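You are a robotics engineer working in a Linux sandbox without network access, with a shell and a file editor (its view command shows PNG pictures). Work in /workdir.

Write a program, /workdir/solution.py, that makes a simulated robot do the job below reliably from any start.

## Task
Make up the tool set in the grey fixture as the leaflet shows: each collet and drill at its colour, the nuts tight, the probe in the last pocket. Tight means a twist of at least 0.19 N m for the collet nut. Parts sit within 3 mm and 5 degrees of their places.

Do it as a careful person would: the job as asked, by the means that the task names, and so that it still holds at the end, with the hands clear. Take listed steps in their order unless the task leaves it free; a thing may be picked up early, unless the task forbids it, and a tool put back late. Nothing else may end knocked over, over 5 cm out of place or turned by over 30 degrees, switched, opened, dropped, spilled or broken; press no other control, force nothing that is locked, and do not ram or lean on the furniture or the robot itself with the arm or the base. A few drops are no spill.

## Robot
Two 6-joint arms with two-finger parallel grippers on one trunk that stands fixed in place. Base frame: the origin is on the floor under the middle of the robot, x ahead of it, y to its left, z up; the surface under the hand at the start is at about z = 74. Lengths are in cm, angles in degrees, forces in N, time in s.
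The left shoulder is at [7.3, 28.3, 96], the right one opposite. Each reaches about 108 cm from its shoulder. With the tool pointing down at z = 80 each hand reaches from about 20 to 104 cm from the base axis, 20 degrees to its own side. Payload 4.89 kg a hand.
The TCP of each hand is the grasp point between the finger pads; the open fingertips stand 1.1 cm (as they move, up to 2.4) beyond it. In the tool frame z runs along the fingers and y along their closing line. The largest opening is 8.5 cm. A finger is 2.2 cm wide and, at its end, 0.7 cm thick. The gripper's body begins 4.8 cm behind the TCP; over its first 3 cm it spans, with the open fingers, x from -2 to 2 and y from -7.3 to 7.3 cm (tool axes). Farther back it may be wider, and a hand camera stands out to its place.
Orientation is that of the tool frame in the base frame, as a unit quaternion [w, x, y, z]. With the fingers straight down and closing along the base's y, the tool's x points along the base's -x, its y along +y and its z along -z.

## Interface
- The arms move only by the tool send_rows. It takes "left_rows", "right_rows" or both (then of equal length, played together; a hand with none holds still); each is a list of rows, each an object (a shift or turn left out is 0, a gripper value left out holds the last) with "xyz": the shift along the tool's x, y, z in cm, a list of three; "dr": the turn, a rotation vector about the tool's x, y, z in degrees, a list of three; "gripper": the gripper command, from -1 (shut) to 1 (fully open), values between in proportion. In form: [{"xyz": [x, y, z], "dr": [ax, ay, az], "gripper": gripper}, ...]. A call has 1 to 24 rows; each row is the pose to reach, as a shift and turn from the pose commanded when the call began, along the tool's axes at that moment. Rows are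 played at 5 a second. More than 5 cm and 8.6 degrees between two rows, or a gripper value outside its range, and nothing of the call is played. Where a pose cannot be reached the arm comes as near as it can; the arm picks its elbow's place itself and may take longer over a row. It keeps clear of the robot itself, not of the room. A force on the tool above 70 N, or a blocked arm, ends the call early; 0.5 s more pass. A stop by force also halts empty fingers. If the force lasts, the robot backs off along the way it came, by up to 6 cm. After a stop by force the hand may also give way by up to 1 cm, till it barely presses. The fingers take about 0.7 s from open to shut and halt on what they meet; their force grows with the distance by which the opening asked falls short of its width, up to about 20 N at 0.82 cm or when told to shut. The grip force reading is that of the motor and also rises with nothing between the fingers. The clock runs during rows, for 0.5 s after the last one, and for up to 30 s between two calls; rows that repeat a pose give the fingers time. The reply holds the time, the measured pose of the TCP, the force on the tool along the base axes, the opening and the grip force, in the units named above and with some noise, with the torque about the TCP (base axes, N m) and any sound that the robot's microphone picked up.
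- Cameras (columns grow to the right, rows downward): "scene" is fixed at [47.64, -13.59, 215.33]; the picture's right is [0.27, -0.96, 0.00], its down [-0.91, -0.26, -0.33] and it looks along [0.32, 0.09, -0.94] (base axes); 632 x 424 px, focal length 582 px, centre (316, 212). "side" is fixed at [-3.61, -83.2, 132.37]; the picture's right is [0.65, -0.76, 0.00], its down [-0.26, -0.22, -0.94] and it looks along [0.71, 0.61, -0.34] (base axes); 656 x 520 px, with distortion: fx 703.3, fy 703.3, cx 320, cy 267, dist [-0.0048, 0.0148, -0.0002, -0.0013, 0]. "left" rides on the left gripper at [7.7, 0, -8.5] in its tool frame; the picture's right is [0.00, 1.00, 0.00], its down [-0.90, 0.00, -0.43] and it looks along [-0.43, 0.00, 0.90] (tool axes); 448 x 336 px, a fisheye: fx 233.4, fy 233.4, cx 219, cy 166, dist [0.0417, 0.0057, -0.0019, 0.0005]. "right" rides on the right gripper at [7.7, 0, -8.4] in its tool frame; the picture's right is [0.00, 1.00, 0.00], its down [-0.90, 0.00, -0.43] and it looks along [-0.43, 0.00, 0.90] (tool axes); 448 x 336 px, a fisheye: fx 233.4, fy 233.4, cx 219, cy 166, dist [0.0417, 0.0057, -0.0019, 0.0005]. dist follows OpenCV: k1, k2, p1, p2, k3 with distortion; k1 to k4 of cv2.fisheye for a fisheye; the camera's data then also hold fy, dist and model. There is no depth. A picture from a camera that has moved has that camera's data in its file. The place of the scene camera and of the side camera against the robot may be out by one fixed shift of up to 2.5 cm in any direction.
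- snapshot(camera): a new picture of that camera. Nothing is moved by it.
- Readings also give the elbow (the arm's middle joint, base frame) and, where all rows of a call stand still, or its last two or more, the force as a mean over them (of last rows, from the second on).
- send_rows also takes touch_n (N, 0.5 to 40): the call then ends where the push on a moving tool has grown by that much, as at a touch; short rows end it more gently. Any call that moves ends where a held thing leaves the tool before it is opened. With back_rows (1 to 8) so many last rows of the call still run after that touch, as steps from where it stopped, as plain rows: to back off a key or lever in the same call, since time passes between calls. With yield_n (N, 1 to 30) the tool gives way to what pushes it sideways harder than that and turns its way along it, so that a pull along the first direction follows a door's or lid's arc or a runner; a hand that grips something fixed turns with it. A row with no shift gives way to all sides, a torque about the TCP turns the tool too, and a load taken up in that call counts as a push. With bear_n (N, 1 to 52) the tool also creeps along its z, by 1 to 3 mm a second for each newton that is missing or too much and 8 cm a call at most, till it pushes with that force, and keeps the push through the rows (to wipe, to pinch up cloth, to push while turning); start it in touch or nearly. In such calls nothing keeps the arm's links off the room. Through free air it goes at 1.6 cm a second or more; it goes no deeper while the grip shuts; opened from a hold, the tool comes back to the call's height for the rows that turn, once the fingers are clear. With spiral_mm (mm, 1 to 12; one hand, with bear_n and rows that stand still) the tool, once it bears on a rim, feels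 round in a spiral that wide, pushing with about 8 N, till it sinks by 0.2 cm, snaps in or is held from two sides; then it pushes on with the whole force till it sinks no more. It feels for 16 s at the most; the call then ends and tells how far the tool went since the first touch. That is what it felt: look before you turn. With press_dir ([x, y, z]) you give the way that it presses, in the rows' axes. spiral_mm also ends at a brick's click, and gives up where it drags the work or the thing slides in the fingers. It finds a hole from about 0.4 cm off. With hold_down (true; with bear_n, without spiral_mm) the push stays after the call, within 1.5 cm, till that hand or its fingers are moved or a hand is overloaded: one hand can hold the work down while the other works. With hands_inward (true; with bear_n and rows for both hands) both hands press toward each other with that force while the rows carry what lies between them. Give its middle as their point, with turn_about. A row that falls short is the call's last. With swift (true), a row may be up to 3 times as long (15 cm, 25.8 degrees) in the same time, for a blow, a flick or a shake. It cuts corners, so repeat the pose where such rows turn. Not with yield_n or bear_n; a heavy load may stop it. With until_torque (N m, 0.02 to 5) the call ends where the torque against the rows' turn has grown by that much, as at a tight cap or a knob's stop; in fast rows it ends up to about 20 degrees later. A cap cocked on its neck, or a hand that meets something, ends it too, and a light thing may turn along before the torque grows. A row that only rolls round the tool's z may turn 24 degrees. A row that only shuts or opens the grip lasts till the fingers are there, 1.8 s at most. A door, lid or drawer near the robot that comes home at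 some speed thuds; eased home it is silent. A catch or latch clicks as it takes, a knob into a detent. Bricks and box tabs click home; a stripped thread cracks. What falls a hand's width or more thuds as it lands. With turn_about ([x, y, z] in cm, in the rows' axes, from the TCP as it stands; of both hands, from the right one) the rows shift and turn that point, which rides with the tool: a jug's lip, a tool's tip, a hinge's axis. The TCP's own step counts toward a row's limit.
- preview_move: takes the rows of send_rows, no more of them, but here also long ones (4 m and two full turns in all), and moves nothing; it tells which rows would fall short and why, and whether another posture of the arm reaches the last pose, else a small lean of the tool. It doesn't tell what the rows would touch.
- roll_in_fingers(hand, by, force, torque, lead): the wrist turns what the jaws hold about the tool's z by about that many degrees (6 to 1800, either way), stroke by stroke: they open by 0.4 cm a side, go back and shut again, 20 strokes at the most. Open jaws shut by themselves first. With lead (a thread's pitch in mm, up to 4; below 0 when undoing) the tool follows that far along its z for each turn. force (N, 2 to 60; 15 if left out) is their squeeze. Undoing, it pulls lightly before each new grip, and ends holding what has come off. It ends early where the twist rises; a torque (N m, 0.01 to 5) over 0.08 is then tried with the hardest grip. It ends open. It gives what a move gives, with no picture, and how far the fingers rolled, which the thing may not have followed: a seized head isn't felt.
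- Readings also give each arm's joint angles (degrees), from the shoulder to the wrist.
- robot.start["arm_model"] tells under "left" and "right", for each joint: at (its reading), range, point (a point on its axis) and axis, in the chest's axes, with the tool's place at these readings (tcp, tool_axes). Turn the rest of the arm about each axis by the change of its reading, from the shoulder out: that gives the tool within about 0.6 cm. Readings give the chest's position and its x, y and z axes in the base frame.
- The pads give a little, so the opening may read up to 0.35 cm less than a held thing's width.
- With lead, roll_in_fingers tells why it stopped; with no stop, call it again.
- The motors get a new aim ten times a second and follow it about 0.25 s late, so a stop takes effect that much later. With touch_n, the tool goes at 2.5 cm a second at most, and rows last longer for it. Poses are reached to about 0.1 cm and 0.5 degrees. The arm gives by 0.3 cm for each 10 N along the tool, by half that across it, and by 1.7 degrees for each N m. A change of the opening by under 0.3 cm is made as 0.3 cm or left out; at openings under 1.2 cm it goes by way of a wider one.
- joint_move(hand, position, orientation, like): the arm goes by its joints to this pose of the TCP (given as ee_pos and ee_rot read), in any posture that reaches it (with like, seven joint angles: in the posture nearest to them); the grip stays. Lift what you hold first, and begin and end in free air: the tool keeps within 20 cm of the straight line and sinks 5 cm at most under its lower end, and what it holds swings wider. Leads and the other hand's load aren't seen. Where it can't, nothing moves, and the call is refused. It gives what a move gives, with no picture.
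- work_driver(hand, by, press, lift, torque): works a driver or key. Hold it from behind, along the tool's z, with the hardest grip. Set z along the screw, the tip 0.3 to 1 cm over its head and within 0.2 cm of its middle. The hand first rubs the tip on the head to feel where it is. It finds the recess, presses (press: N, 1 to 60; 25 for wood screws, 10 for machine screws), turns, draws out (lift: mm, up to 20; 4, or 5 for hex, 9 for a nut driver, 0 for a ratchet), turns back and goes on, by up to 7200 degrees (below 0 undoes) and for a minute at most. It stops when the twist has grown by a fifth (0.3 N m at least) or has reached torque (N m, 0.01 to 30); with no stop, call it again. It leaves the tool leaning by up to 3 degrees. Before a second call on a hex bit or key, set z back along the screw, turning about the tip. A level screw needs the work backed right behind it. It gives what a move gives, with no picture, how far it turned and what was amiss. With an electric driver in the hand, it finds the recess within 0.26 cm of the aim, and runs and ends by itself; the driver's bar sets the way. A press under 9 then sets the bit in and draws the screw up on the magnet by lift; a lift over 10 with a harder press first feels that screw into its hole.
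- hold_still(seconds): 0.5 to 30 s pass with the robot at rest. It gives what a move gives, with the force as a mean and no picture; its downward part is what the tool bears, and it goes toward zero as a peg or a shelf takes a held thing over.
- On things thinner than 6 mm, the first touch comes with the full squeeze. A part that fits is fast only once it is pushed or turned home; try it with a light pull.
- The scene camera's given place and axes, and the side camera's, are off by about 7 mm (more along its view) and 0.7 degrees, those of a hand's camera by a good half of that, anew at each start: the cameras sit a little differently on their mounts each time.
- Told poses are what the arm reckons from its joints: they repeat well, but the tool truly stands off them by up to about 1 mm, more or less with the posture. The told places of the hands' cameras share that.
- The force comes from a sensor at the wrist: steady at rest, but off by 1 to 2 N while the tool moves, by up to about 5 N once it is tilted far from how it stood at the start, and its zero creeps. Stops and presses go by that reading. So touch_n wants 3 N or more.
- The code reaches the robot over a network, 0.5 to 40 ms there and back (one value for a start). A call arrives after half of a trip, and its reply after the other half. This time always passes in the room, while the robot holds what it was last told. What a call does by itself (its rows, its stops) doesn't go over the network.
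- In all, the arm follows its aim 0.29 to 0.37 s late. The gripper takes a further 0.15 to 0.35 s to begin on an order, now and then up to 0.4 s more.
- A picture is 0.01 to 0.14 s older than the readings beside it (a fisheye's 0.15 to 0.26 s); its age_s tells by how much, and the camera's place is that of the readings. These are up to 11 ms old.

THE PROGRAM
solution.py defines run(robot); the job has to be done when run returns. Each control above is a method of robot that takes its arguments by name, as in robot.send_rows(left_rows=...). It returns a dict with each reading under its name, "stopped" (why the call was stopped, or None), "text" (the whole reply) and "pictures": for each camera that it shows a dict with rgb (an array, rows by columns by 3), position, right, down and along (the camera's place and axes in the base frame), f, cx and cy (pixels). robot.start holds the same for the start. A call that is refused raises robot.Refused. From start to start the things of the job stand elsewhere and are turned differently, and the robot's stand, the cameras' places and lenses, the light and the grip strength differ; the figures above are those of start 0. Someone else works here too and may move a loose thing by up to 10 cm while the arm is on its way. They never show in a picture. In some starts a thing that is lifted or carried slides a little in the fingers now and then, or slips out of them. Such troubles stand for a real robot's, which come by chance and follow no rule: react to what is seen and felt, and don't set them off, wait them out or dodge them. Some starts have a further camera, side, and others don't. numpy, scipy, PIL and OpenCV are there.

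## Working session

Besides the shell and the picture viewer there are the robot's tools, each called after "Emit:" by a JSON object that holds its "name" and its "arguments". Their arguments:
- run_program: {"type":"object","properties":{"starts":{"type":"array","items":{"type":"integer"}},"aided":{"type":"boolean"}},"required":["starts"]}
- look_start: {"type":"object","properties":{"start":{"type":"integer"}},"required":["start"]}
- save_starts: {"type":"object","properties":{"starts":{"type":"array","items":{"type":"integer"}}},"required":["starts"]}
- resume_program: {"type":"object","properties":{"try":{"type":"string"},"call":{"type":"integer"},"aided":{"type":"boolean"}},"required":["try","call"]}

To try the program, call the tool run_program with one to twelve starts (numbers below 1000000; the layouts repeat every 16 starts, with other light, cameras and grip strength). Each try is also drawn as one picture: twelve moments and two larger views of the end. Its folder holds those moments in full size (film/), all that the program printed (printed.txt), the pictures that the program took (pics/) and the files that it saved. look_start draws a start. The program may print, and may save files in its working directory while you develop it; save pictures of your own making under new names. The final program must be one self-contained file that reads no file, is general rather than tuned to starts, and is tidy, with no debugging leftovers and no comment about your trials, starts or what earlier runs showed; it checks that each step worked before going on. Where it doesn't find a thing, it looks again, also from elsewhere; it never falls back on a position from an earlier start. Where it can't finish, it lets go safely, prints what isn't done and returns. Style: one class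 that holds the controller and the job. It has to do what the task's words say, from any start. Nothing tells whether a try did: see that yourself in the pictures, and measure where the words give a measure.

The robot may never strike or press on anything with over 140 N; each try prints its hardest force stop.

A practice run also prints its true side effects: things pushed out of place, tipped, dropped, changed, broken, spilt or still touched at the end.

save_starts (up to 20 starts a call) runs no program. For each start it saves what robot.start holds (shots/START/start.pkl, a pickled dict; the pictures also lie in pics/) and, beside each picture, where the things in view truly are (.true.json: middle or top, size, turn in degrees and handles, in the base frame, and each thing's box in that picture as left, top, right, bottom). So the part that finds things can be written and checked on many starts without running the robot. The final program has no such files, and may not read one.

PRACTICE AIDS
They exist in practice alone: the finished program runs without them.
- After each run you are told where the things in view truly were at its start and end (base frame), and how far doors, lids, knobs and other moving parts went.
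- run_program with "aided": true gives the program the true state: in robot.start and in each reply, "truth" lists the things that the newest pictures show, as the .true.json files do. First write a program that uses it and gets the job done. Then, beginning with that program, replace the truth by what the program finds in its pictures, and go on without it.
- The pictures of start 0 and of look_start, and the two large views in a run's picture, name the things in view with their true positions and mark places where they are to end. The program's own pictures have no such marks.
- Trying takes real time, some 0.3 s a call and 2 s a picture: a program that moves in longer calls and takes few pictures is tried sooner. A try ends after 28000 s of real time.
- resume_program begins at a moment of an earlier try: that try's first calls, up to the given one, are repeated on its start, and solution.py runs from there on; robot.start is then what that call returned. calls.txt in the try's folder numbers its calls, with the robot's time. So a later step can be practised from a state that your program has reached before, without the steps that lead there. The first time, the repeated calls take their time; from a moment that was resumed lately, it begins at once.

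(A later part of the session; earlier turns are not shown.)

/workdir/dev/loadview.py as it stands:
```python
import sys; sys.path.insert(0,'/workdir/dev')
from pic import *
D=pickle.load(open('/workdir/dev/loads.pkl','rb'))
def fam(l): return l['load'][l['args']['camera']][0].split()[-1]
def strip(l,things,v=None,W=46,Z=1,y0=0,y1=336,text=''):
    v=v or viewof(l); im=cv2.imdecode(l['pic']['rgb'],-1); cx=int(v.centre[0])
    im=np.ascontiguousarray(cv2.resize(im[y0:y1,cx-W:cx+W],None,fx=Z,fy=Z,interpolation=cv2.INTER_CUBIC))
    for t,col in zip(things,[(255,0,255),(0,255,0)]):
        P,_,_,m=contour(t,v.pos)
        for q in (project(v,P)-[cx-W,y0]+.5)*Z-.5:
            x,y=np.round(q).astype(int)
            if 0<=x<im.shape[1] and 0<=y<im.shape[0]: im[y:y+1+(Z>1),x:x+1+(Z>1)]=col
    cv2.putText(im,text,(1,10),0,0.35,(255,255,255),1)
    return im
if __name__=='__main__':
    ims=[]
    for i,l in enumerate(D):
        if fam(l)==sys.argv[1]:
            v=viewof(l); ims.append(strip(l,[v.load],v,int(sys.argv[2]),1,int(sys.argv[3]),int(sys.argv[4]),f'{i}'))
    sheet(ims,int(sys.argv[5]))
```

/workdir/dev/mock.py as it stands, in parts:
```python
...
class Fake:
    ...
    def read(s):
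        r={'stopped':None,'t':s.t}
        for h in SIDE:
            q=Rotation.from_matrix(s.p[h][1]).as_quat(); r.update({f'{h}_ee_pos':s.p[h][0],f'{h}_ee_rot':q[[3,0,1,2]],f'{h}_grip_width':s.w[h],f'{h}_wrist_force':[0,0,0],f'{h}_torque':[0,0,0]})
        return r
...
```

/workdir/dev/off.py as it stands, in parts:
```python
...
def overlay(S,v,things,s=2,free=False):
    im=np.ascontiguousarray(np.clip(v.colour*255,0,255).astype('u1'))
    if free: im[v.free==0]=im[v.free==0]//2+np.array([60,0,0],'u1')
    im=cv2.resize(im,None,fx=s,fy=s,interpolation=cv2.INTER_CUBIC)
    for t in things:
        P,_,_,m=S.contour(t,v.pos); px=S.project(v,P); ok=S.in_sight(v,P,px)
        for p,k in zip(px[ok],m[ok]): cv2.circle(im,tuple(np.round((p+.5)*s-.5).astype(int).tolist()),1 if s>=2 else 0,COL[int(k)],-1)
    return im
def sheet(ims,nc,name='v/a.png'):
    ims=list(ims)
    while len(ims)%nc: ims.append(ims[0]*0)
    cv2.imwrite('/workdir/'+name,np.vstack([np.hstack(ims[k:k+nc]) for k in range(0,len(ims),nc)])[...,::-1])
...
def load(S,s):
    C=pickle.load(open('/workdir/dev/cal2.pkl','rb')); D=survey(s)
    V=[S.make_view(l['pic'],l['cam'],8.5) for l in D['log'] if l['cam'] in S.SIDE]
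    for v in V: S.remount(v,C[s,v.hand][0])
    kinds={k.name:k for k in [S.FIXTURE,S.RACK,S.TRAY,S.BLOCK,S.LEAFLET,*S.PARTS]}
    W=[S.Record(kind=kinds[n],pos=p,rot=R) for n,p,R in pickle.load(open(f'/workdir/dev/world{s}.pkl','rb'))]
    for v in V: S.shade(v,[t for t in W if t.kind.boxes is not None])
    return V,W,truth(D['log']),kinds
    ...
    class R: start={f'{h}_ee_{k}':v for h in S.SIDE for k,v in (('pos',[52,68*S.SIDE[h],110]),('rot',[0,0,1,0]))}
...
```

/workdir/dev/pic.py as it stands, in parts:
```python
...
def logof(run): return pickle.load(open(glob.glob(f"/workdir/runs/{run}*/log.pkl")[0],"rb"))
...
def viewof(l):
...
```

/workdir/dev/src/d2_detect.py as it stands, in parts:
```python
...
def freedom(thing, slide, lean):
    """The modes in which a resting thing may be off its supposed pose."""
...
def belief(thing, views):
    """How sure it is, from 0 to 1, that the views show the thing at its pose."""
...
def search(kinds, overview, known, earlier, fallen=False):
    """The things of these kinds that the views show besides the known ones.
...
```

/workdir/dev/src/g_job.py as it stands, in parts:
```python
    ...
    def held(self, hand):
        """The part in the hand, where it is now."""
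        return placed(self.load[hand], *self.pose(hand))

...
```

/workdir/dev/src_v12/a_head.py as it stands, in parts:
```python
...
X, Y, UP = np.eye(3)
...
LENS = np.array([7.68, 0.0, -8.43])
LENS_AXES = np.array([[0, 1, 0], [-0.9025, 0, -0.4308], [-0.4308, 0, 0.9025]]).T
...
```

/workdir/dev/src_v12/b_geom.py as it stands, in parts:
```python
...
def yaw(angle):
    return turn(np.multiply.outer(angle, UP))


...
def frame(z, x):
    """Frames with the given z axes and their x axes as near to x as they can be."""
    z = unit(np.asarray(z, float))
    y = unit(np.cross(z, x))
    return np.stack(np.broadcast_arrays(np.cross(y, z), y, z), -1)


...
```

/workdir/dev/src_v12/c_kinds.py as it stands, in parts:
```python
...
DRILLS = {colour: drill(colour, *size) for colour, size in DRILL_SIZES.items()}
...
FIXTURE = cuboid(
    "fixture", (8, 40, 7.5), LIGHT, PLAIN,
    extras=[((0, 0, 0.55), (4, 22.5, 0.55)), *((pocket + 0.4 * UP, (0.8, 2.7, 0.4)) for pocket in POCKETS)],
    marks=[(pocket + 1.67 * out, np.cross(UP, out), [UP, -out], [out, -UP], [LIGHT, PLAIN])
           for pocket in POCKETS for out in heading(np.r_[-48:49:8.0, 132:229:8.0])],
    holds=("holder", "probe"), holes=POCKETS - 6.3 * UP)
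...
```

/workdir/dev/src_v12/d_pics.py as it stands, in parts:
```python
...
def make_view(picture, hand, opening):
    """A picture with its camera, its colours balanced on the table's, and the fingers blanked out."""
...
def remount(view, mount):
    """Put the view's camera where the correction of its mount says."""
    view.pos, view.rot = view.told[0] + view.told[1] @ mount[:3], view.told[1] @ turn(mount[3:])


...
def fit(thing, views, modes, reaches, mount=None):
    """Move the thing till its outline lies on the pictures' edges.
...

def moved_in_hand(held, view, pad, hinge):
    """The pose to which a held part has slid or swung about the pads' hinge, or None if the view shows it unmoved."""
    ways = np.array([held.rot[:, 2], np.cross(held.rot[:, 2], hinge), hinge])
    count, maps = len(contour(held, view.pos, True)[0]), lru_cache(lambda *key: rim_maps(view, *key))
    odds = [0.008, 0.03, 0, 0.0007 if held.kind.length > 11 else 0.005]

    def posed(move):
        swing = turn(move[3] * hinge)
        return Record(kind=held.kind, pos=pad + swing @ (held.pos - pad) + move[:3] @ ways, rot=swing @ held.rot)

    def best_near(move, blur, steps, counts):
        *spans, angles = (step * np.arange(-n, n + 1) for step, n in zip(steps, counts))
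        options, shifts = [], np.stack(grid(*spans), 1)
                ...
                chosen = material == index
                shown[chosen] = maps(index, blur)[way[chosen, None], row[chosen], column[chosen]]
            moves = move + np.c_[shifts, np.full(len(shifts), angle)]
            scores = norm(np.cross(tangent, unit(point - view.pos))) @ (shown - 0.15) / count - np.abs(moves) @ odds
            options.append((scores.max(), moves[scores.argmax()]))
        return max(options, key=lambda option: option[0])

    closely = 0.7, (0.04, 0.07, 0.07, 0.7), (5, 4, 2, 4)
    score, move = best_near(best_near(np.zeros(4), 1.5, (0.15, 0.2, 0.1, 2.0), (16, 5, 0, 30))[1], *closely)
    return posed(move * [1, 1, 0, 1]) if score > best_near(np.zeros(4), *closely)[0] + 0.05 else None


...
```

View /workdir/v/a.png

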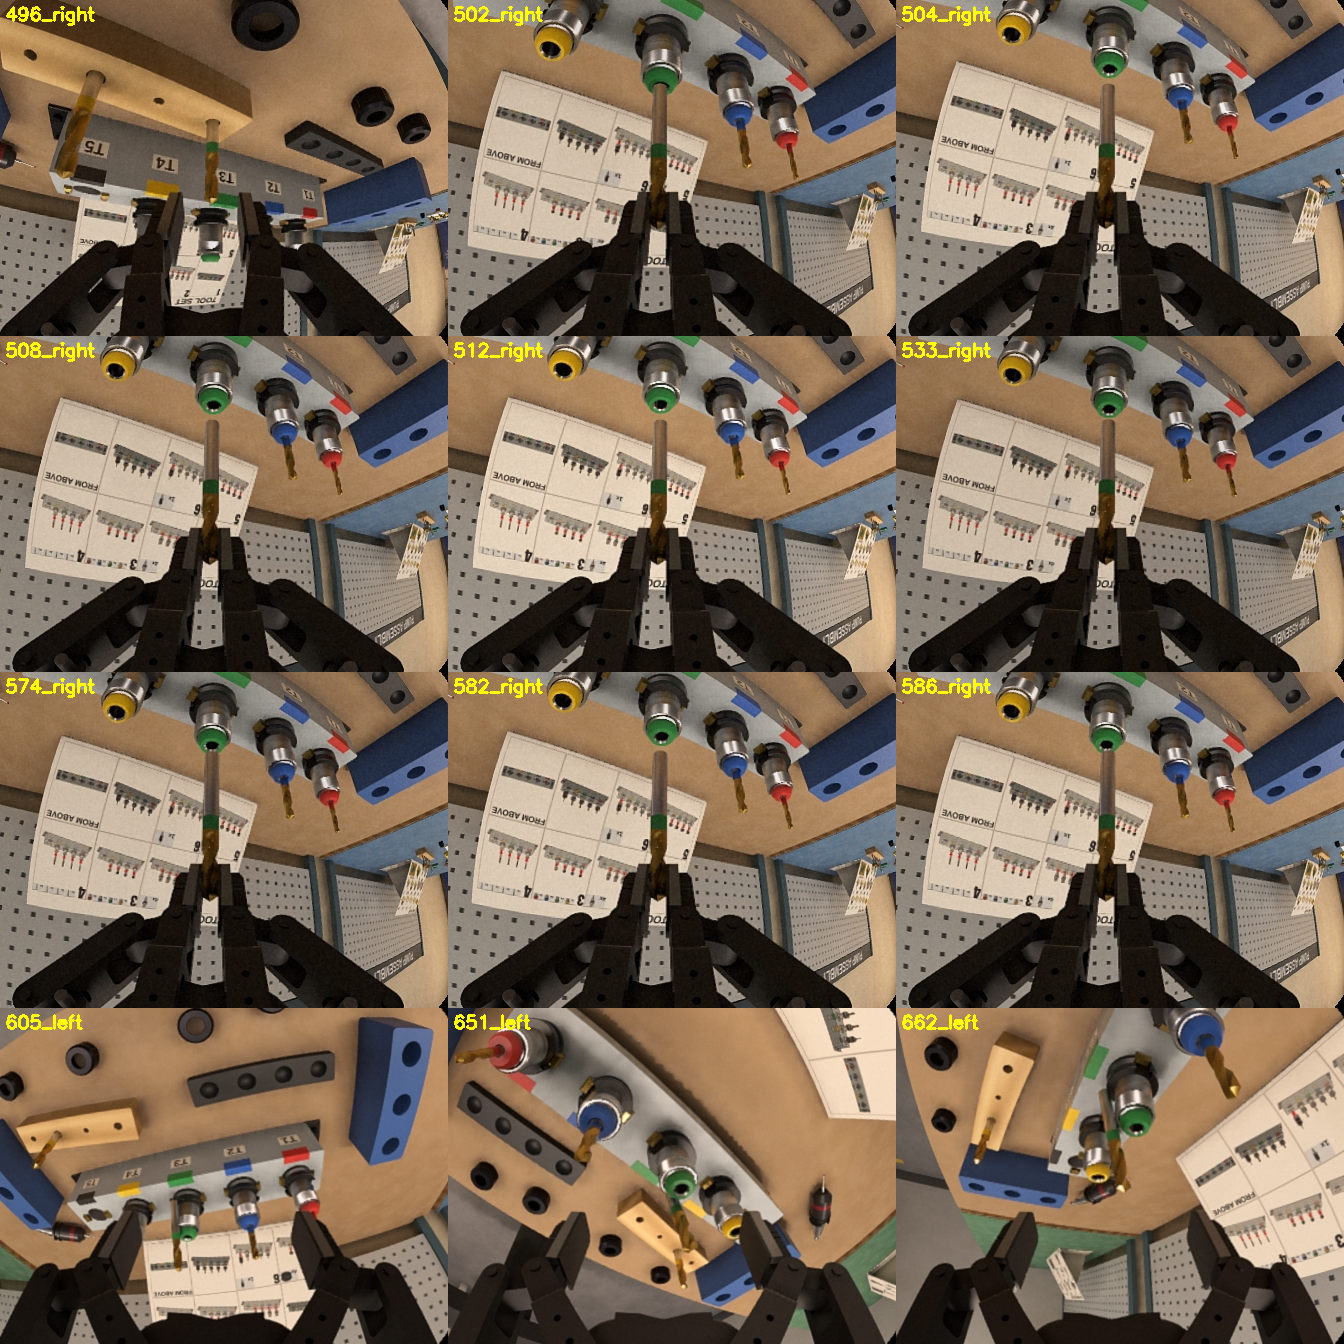

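```bash
cd /workdir/runs/039_start141; ls -a; ls .link 2>/dev/null | wc -l; for k in 496 502 504 508 586; do cat pics/${k}_right.json; echo; done; cat /workdir/dev/inh5.py | head -60; cat /workdir/dev/loadset.py; grep -h "load True" /workdir/runs/02[2-9]*/out.txt /workdir/runs/03*/out.txt | cut -c1-110 | grep -v holder | head -30
```

```text
.
..
calls.txt
film
film.png
pics
printed.txt
solution.py
0
{"position": [63.31, -7.68, 88.63], "right": [-0.5006, 0.8657, 0.0008], "down": [0.3607, 0.2078, 0.9093], "along": [0.787, 0.4554, -0.4162], "f": 233.4, "cx": 219.0, "cy": 166.0, "fy": 233.4, "dist": [0.0417, 0.0057, -0.0019, 0.0005], "model": "fisheye", "age_s": 0.236}
{"position": [79.52, 1.03, 100.01], "right": [-0.5007, 0.8656, 0.0007], "down": [0.361, 0.208, 0.909], "along": [0.7867, 0.4554, -0.4167], "f": 233.4, "cx": 219.0, "cy": 166.0, "fy": 233.4, "dist": [0.0417, 0.0057, -0.0019, 0.0005], "model": "fisheye", "age_s": 0.232}
{"position": [78.84, 0.63, 102.44], "right": [-0.5005, 0.8657, 0.0029], "down": [0.3526, 0.2007, 0.914], "along": [0.7907, 0.4586, -0.4057], "f": 233.4, "cx": 219.0, "cy": 166.0, "fy": 233.4, "dist": [0.0417, 0.0057, -0.0019, 0.0005], "model": "fisheye", "age_s": 0.225}
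{"position": [78.84, 0.62, 102.41], "right": [-0.5005, 0.8657, 0.0029], "down": [0.3524, 0.2006, 0.9141], "along": [0.7907, 0.4586, -0.4055], "f": 233.4, "cx": 219.0, "cy": 166.0, "fy": 233.4, "dist": [0.0417, 0.0057, -0.0019, 0.0005], "model": "fisheye", "age_s": 0.244}
{"position": [78.35, 0.57, 102.43], "right": [-0.5007, 0.8656, 0.0029], "down": [0.3523, 0.2007, 0.9141], "along": [0.7907, 0.4587, -0.4054], "f": 233.4, "cx": 219.0, "cy": 166.0, "fy": 233.4, "dist": [0.0417, 0.0057, -0.0019, 0.0005], "model": "fisheye", "age_s": 0.225}
from loadview import *
import sys
out=[]; t0=time.time()
for i in eval(sys.argv[1]):
    l=D[i]; v=viewof(l); h=l['args']['camera']
    w,x,y,z=l['read'][h+'_ee_rot']; R=Rotation.from_quat([x,y,z,w]).as_matrix(); p=np.array(l['read'][h+'_ee_pos'])
    m=moved_in_hand(v.load,v,p+1.4*R[:,2],R[:,1])
    if m: print(i,fam(l),'foot shift',(m.pos-v.load.pos)@R,'angle %.1f'%np.degrees(np.arccos(min(1,m.rot[:,2]@v.load.rot[:,2]))))
print('n',len(eval(sys.argv[1])),time.time()-t0)
import sys; sys.path.insert(0,'/workdir/dev')
from pic import *
out=[]
for f in sorted(glob.glob('/workdir/runs/0[12][0-9]_start*/log.pkl')):
    run=f.split('/')[-2]
    if int(run[:3])<17: continue
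    L=pickle.load(open(f,'rb')); last=None
    for l in L:
        if 'pic' in l and 'check_load' in l.get('by',[]):
            h=l['args']['camera']; key=(l['load'][h][0],'lower' in l['by'] and 'carry' not in l['by'])
            if key[1]: continue
            l['run']=run; out.append(l)
pickle.dump(out,open('loads.pkl','wb'))
import collections
print(len(out),collections.Counter(l['load'][l['args']['camera']][0].split()[-1] for l in out))
    #615 load True green drill[90.   -7.94 92.89]t2 w0.97
    #1013 load True probe[ 90.01 -19.11  92.53]t0 w4.0
    #624 load True yellow drill[ 90.27 -21.    93.24]t1 w1.2
    #626 load True yellow drill[ 90.27 -21.05  93.72]t1 w1.2
    #418 load True blue collet[90.13  4.99 91.2 ]t14 w2.49
    #669 load True blue drill[90.39 15.28 94.54]t1 w0.79
    #1950 load True blue drill[89.84  4.92 92.63]t2 err[12.84 28.22 13.43]t0 w0.81
    #469 load True blue collet[95.32  9.96 91.33]t16 err[ 0.22 -0.04  0.03]t1 w2.48
    #616 load True green drill[90.56 -8.37 93.14]t0 w0.94
```

```bash
cd /workdir/dev; cat > t141.py <<'E'
from pic import *
import json
D='/workdir/runs/039_start141/pics/'
def rd(n,w=8.53):
    j=json.load(open(D+n+'.json')); j['rgb']=cv2.imread(D+n+'.png')[...,::-1].copy()
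    v=make_view(j,n.split('_')[1],w); v.colour=j['rgb']/255; return v
names=sorted(f.split('/')[-1][:-4] for f in glob.glob(D+'*_right.png'))
V=[rd(n) for n in names[1:9]]
fx=Record(kind=FIXTURE,pos=np.array([90,7,74.]),rot=yaw(-2.*0)); mount=np.zeros(6)
fit(fx,V,freedom(fx,1,2),(1.5,1,0.7,0.5,0.3,0.2,0.2,0.2),mount)
def view(n,w=1.0):
    v=rd(n,w); remount(v,mount); R=v.told[1]@LENS_AXES.T; v.R=R; v.p=v.told[0]-R@LENS; return v
if __name__=='__main__':
    print(fx.pos,belief(fx,V),mount)
    v=view('502_right'); held=Record(kind=DRILLS['green'],pos=np.array([90.0,7.0,90.6]),rot=np.eye(3))
    print('held in tool',(held.pos-v.p)@v.R, v.R.T@UP)
    m=moved_in_hand(held,v,v.p+1.4*v.R[:,2],v.R[:,1]); print(m.pos,m.rot[:,2])
    L=logof('037_start109'); l=[l for l in L if 'pic' in l and 'check_load' in l['by'] and l['load'][l['args']['camera']][0]=='green drill'][0]
    w=viewof(l); print(l['load'])
    for u in (v,w): u.depth[:]=1e3
    c=lambda im: im[:560,250:650]
    sheet([c(overlay(S,v,[],2)),c(overlay(S,v,[held],2)),c(overlay(S,v,[m],2)),c(overlay(S,w,[w.load],2))],4)
E
python3 t141.py
```

```text
[89.94  7.08 74.  ] 0.8774077685032531 [ 0.51  0.06 -0.4  -0.2   0.08 -0.25]
held in tool [ 4.45 -0.09  6.52] [-0.64  0.   -0.77]
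[90.45  7.26 88.09] [0.02 0.01 1.  ]
{'left': None, 'right': ('green drill', array([4.57, 0.  , 6.53]), array([[-0.76,  0.  , -0.65],
       [ 0.  ,  1.  ,  0.  ],
       [ 0.65,  0.  , -0.76]]))}
```

View /workdir/v/a.png

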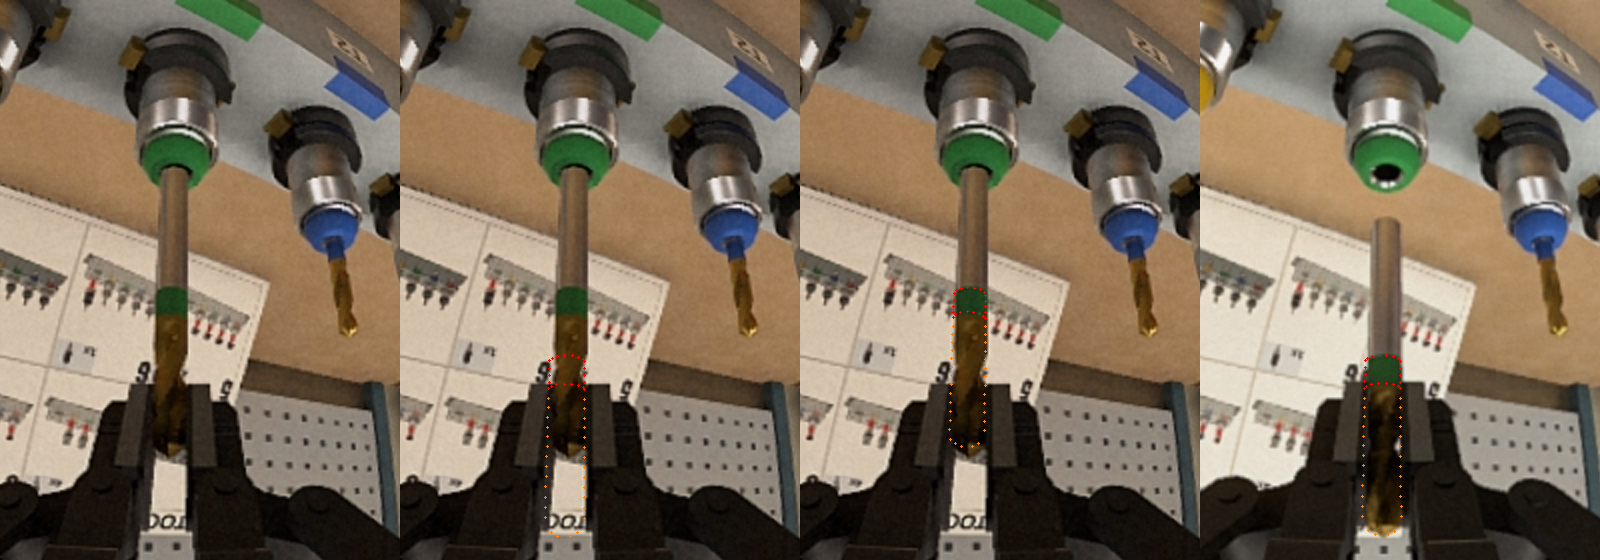

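```bash
cd /workdir/dev; cat > sl2.py <<'E'
from pic import *
import re
out=[]
for f in sorted(glob.glob('/workdir/runs/0[23]*/out.txt')):
    run=f.split('/')[-2]; lines=open(f).read().split('\n')
    hits=[i for i,s in enumerate(lines) if 'load True' in s]
    if not hits or int(run[:3])<17: continue
    try: L={l['n']:l for l in pickle.load(open(f.replace('out.txt','log.pkl'),'rb'))}
    except Exception: continue
    for i in hits:
        n=int(re.search(r'#(\d+)',lines[i]).group(1))
        j=next((k for k in range(i,len(lines)) if 'release' in lines[k] or 'TROUBLE' in lines[k]),i)
        taps=sum('stopped' in s for s in lines[i:j])
        l=L.get(n) or L.get(n-min(L)+1)
        if not l or 'pic' not in l: print('skip',run,n); continue
        l['run']=run; l['end']=lines[j].strip()[:70]; l['taps']=taps; out.append(l)
        print(run,lines[i].strip()[:62],'| taps',taps,l['end'])
pickle.dump(out,open('/tmp/slides.pkl','wb'))
E
python3 sl2.py; ls -la loads.pkl; cat loadview.py | head -20
```

```text
020_start10 #126 load True holder[90.07  5.09 89.67]t1 err[-0.03 -0.01 -0. | taps 0 -> release holder[90.07  5.02 81.75]t0 err[-0.03 -0.08  0.05]t0
020_start10 #163 load True holder[90.27 -3.   90.04]t3 err[ 0.07 -0.    0. | taps 1 -> release holder[90.08 -2.98 81.99]t0 err[-0.02 -0.08  0.29]t0
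020_start11 #150 load True holder[89.97 12.96 89.44]t1 err[-0.03 -0.14 -0. | taps 0 -> release holder[90.04 13.   81.83]t0 err[-0.06 -0.1   0.13]t0
020_start11 #282 load True holder[90.05  5.01 89.5 ]t2 err[-0.05 -0.09 -0. | taps 0 -> release holder[90.01  5.03 81.81]t0 err[-0.09 -0.07  0.11]t0
020_start11 #361 load True holder[86.8  42.01 79.22]t91 err[-0.1   0.01  0 | taps 1 -> release holder[86.98 42.02 76.34]t90 err[-0.02 -0.28  0.14]t90
020_start2 #919 load True yellow collet[ 89.98 -16.    90.34]t6 err[ 0.08 | taps 0 -> release yellow collet[ 89.99 -16.    87.55]t0 err[ 0.09 -0.    1.05
020_start4 #205 load True holder[94.89 18.09 89.88]t3 err[-0.01 -0.01 -0. | taps 0 -> release holder[94.89 18.02 81.8 ]t0 err[-0.11  0.02  0.1 ]t0
020_start4 #1125 load True probe[ 94.96 -13.94  92.72]t1 err[-0.04 -0.04  | taps 0 -> release probe[ 94.96 -14.02  84.88]t0 err[-0.04 -0.02  0.08]t0
021_start32 #923 load True holder[ 83.68 -47.97  79.28]t91 w4.61 | taps 1 -> release holder[ 84.05 -47.96  76.3 ]t90
021_start32 #943 load True holder[ 90.19 -10.99  89.37]t3 w4.61 | taps 0 -> release holder[ 89.98 -11.01  81.78]t0
021_start32 #1349 load True nut[90.07 -2.89 96.03]t4 w4.19 | taps 1 -> release nut[90.04 -2.97 87.87]t1
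021_start32 #1455 load True nut[ 90.18 -10.89  96.1 ]t4 w4.19 | taps 1 -> release nut[ 89.99 -11.02  87.86]t0
021_start32 #1634 load True probe[ 90.17 -18.92  92.98]t3 w4.61 | taps 1 #1638 TROUBLE in lower: the probe slipped out
021_start32 #2556 load True probe[ 83.82 -48.02  79.32]t89 w4.54 | taps 1 -> release probe[ 84.02 -47.91  76.39]t90
021_start35 #398 load True red collet[ 95.04 -12.03  90.53]t0 w2.45 | taps 0 -> release red collet[ 95.12 -12.05  87.56]t0
021_start35 #678 load True nut[ 95.01 -19.84  96.16]t2 w4.15 | taps 1 -> release nut[ 95.04 -20.02  87.79]t0
021_start35 #1059 load True probe[ 95.38 -43.8   92.68]t10 w4.59 | taps 0 -> release probe[ 95.08 -44.03  84.93]t0
021_start37 #213 load True holder[89.82 -6.02 89.38]t1 w4.56 | taps 0 -> release holder[89.98 -6.03 81.82]t0
021_start37 #275 load True blue collet[90.04 10.01 90.58]t0 w2.44 | taps 0 -> release blue collet[90.01  9.97 87.63]t0
021_start38 #643 load True blue collet[89.98  5.02 90.58]t0 w2.48 | taps 0 -> release blue collet[90.03  5.01 87.62]t0
021_start38 #667 load True green collet[89.99 -2.97 90.51]t0 w2.48 | taps 0 -> release green collet[89.95 -2.97 87.59]t0
021_start38 #715 load True yellow collet[ 90.04 -10.97  90.59]t3 w2.41 | taps 0 #715 TROUBLE in carry: the yellow collet can't be put down as it is he
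021_start38 #718 load True yellow collet[71.75 -2.85 78.2 ]t87 w2.41 | taps 1 -> release yellow collet[72.16 -2.97 75.27]t86
021_start38 #1144 load True nut[89.85 -3.16 96.02]t1 w4.12 | taps 0 -> release nut[89.92 -3.   87.73]t0
022_start34 #192 load True holder[91.82 -7.3  90.39]t31 w4.55 | taps 0 -> release holder[90.   -7.96 81.85]t0
022_start34 #615 load True green drill[90.   -7.94 92.89]t2 w0.97 | taps 0 -> release green drill[90.01 -7.9  88.63]t0
022_start36 #237 load True holder[ 82.79 -43.02  78.46]t73 w4.61 | taps 1 -> release holder[ 83.07 -43.01  76.35]t90
023_start40 #476 load True holder[ 90.33 -11.42  87.47]t8 w4.55 | taps 0 -> release holder[ 90.02 -11.05  81.79]t0
023_start43 #1013 load True probe[ 90.01 -19.11  92.53]t0 w4.0 | taps 0 -> release probe[ 90.05 -19.05  84.81]t0
023_start46 #624 load True yellow drill[ 90.27 -21.    93.24]t1 w1.2 | taps 4 -> release yellow drill[ 90.37 -21.    88.79]t0
023_start46 #626 load True yellow drill[ 90.27 -21.05  93.72]t1 w1.2 | taps 4 -> release yellow drill[ 90.37 -21.    88.79]t0
024_start56 #292 load True holder[90.17 -3.56 87.64]t8 w4.6 | taps 0 -> release holder[89.93 -3.05 81.79]t0
024_start56 #418 load True blue collet[90.13  4.99 91.2 ]t14 w2.49 | taps 2 -> release blue collet[90.1   4.91 87.6 ]t0
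024_start60 #180 load True holder[89.98 -2.88 87.79]t8 w4.6 | taps 0 -> release holder[90.02 -3.   81.82]t0
024_start61 #669 load True blue drill[90.39 15.28 94.54]t1 w0.79 | taps 1 -> release blue drill[90.18 15.2  88.22]t0
024_start62 #87 load True holder[91.44  1.94 90.79]t44 w4.55 | taps 0 -> release holder[90.01  2.93 81.82]t0
024_start62 #134 load True holder[90.77 -5.12 90.39]t16 w4.58 | taps 0 -> release holder[89.99 -4.98 81.78]t1
024_start62 #319 load True holder[ 90.15 -20.7   90.07]t8 w4.55 | taps 0 -> release holder[ 89.95 -20.94  81.81]t0
029_start80 #1950 load True blue drill[89.84  4.92 92.63]t2 err[12.84 28.2 | taps 0 -> release blue drill[90.08  5.06 88.37]t0 err[13.08 28.36  9.17]t0
029_start84 #469 load True blue collet[95.32  9.96 91.33]t16 err[ 0.22 -0. | taps 6 -> release blue collet[95.34  9.92 87.67]t0 err[ 0.44 -0.08  1.17]t0
029_start90 #299 load True holder[89.9  -2.48 87.68]t9 err[-0.1   0.72 -2. | taps 1 -> release holder[89.8  -3.02 81.79]t0 err[-0.3  -0.02  0.09]t0
036_start103 #616 load True green drill[90.56 -8.37 93.14]t0 w0.94 | taps 5 -> release green drill[90.4  -8.08 88.53]t0
036_start105 #167 load True holder[90.09 -8.03 89.57]t2 w4.55 | taps 0 -> release holder[89.98 -7.91 81.85]t0
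037_start110 #121 load True holder[91.04 -5.11 90.64]t29 w4.58 | taps 0 -> release holder[89.99 -5.04 81.81]t0
037_start110 #160 load True holder[ 90.4  -12.44  90.05]t13 w4.55 | taps 0 -> release holder[ 89.97 -13.02  81.81]t0
037_start113 #269 load True holder[95.21  2.74 90.28]t15 w4.55 | taps 0 -> release holder[95.06  2.1  81.79]t0
-rw-r--r-- 1 agent agent 77755426 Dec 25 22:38 loads.pkl
import sys; sys.path.insert(0,'/workdir/dev')
from pic import *
D=pickle.load(open('/workdir/dev/loads.pkl','rb'))
def fam(l): return l['load'][l['args']['camera']][0].split()[-1]
def strip(l,things,v=None,W=46,Z=1,y0=0,y1=336,text=''):
    v=v or viewof(l); im=cv2.imdecode(l['pic']['rgb'],-1); cx=int(v.centre[0])
    im=np.ascontiguousarray(cv2.resize(im[y0:y1,cx-W:cx+W],None,fx=Z,fy=Z,interpolation=cv2.INTER_CUBIC))
    for t,col in zip(things,[(255,0,255),(0,255,0)]):
        P,_,_,m=contour(t,v.pos)
        for q in (project(v,P)-[cx-W,y0]+.5)*Z-.5:
            x,y=np.round(q).astype(int)
            if 0<=x<im.shape[1] and 0<=y<im.shape[0]: im[y:y+1+(Z>1),x:x+1+(Z>1)]=col
    cv2.putText(im,text,(1,10),0,0.35,(255,255,255),1)
    return im
if __name__=='__main__':
    ims=[]
    for i,l in enumerate(D):
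        if fam(l)==sys.argv[1]:
            v=viewof(l); ims.append(strip(l,[v.load],v,int(sys.argv[2]),1,int(sys.argv[3]),int(sys.argv[4]),f'{i}'))
    sheet(ims,int(sys.argv[5]))
```

```bash
cd /workdir/dev; cat > sl3.py <<'E'
from t141 import *
import inspect
src=open('src/d_pics.py').read(); src=src[src.index('def moved_in_hand'):]
def variant(*reps):
    s=src
    for a,b in reps: assert a in s; s=s.replace(a,b)
    g=dict(vars(S)); exec(s,g); return g['moved_in_hand']
odds='odds = [0.008, 0.03, 0, 0.0007 if held.kind.length > 11 else 0.005]'
wide=('(16, 5, 0, 30)','(20, 5, 0, 30)')
VS={'now':variant(),'wide':variant(wide),
 'a.12':variant(wide,(odds,'odds = [0.008, 0.03, 0, 0.0007] if held.kind.length > 11 else [0.008, 0.12, 0, 0.005]')),
 'a.3':variant(wide,(odds,'odds = [0.008, 0.03, 0, 0.0007] if held.kind.length > 11 else [0.008, 0.3, 0, 0.005]')),
 'a.3s.012':variant(wide,(odds,'odds = [0.008, 0.03, 0, 0.0007] if held.kind.length > 11 else [0.008, 0.3, 0, 0.012]'))}
def case(l):
    v=viewof(l); h=l['args']['camera']
    w,x,y,z=l['read'][h+'_ee_rot']; v.R=Rotation.from_quat([x,y,z,w]).as_matrix(); v.p=np.array(l['read'][h+'_ee_pos']); return v
def tell(v,held,f):
    m=f(held,v,v.p+1.4*v.R[:,2],v.R[:,1])
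    if not m: return '      none        '
    d=m.pos-held.pos; ac=np.cross(held.rot[:,2],v.R[:,1])
    return f'{d@held.rot[:,2]:5.2f} {d@ac:5.2f} {np.degrees(np.arcsin(m.rot[:,2]@ac)):5.1f} '
if __name__=='__main__':
    print(' '*30,*[f'{k:18s}|' for k in VS])
    v=view('502_right'); held=Record(kind=DRILLS['green'],pos=v.p+v.R@[4.57,0,6.53],rot=v.R@frame([-0.643,0,-0.766],-X))
    print(f'{"141":30s}',*[tell(v,held,f)+'|' for f in VS.values()])
    for l in pickle.load(open('/tmp/slides.pkl','rb')):
        v=case(l)
        if v.load.kind.length<11 and int(l['run'][:3])>21: print(f"{l['run'][:12]+' '+v.load.kind.name:30s}",*[tell(v,v.load,f)+'|' for f in VS.values()],l['taps'])
E
time python3 sl3.py
```

```text
                               now               | wide              | a.12              | a.3               | a.3s.012          |
141                            -2.28 -0.37  -1.4 | -2.28 -0.37  -1.4 | -2.10 -0.15   0.7 | -2.06  0.00   0.0 | -2.06  0.00   0.0 |
022_start34 green drill        -2.60 -0.05   1.4 | -2.85 -0.27  -0.0 | -2.70 -0.16   1.3 | -2.70 -0.16   1.3 | -2.74 -0.08   0.7 | 0
023_start46 yellow drill       -2.56 -0.36   0.7 | -3.20 -0.54   0.0 | -2.78 -0.08   0.7 | -2.78 -0.08   0.7 | -2.74  0.00   0.0 | 4
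023_start46 yellow drill       -2.03 -0.30  -0.7 | -2.03 -0.30  -0.7 | -1.84 -0.11   0.7 | -1.84 -0.11   0.7 | -1.80 -0.00  -0.0 | 4
024_start56 blue collet        -0.08  0.07  -4.6 | -0.08  0.07  -4.6 | -0.08  0.07  -4.6 |       none        |       none        | 2
024_start61 blue drill         -0.52 -0.32   0.0 | -0.52 -0.32   0.0 | -0.37  0.01   0.0 | -0.38 -0.00   0.0 | -0.38 -0.00   0.0 | 1
029_start80 blue drill         -2.60 -0.05   2.1 | -3.20 -0.81  -0.0 | -2.82 -0.21  -0.0 | -2.70 -0.08   0.7 | -2.70 -0.08   0.7 | 0
029_start84 blue collet         0.13  0.76 -15.3 |  0.13  0.76 -15.3 |  0.13  0.76 -15.3 |       none        |       none        | 6
036_start103 green drill       -2.33 -0.61  -0.0 | -2.33 -0.61  -0.0 | -2.14 -0.21  -0.0 | -2.02 -0.17   1.4 | -2.06  0.00  -0.0 | 5
real	0m36.210s
user	0m39.212s
sys	0m3.877s
```

```bash
cd /workdir/dev; cat > sl4.py <<'E'
from sl3 import *
K=['now','a.3s.012']
if sys.argv[1]=='a':
  for l in pickle.load(open('/tmp/slides.pkl','rb')):
    v=case(l)
    if v.load.kind.length>11 or int(l['run'][:3])<=21:
        r=[tell(v,v.load,VS[k]) for k in K]
        if r[0]!=r[1] or v.load.kind.length<11: print(f"{l['run'][:12]+' '+v.load.kind.name:30s}",*[x+'|' for x in r],l['taps'])
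else:
  n=0
  for f in sorted(glob.glob('/workdir/runs/037*/log.pkl'))[:5]:
    for l in pickle.load(open(f,'rb')):
        if 'pic' in l and 'check_load' in l['by']:
            v=case(l); r=tell(v,v.load,VS[K[1]]); n+=1
            if 'none' not in r: print(f[-20:-8],l['n'],v.load.kind.name,r,'| now',tell(v,v.load,VS['now']))
  print(n,'checked')
E
(timeout 400 python3 sl4.py a > /tmp/a.txt 2>&1 &) ; timeout 400 python3 sl4.py b; sleep 2; cat /tmp/a.txt
```

```text
037_start110 121 holder  1.09 -4.20  29.4  | now  1.09 -4.20  29.4 
037_start110 160 holder  0.07  2.00 -12.6  | now  0.07  2.00 -12.6 
037_start113 269 holder  0.38 -2.40  15.3  | now  0.38 -2.40  15.3 
102 checked
020_start2 yellow collet             none        |       none        | 0
021_start32 nut                      none        |       none        | 1
021_start32 nut                      none        |       none        | 1
021_start35 red collet               none        |       none        | 0
021_start35 nut                      none        |       none        | 1
021_start37 blue collet              none        |       none        | 0
021_start38 blue collet              none        |       none        | 0
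021_start38 green collet             none        |       none        | 0
021_start38 yellow collet            none        |       none        | 0
021_start38 yellow collet            none        |       none        | 1
021_start38 nut                      none        |       none        | 0
023_start40 holder             -2.51  1.42  -8.6 | -2.60  1.32  -7.9 | 0
024_start56 holder             -2.44  1.55  -8.6 | -2.42  1.55  -8.6 | 0
029_start90 holder             -2.49 -1.53   9.4 | -2.54 -1.63  10.1 | 1
```

```bash
cd /workdir/dev; cp ../solution.py solution_v12_tidy.py; python3 - <<'E'
p='src/d_pics.py'; s=open(p).read()
a='''    odds = [0.008, 0.03, 0, 0.0007 if held.kind.length > 11 else 0.005]
'''
b='''    odds = [0.008, 0.03, 0, 0.0007] if held.kind.length > 11 else [0.008, 0.3, 0, 0.012]  # light parts slide lengthwise
'''
assert a in s; s=s.replace(a,b); assert '(16, 5, 0, 30)' in s; s=s.replace('(16, 5, 0, 30)','(20, 5, 0, 30)'); open(p,'w').write(s)
E
./mk.sh; cp -r src src_v13; cd ..; awk 'length>120{print FNR": "length}' solution.py; diff dev/solution_v12_tidy.py solution.py
```

```text
2067 /workdir/solution.py
557c557
<     odds = [0.008, 0.03, 0, 0.0007 if held.kind.length > 11 else 0.005]
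---
>     odds = [0.008, 0.03, 0, 0.0007] if held.kind.length > 11 else [0.008, 0.3, 0, 0.012]  # light parts slide lengthwise
582c582
<     score, move = best_near(best_near(np.zeros(4), 1.5, (0.15, 0.2, 0.1, 2.0), (16, 5, 0, 30))[1], *closely)
---
>     score, move = best_near(best_near(np.zeros(4), 1.5, (0.15, 0.2, 0.1, 2.0), (20, 5, 0, 30))[1], *closely)
```

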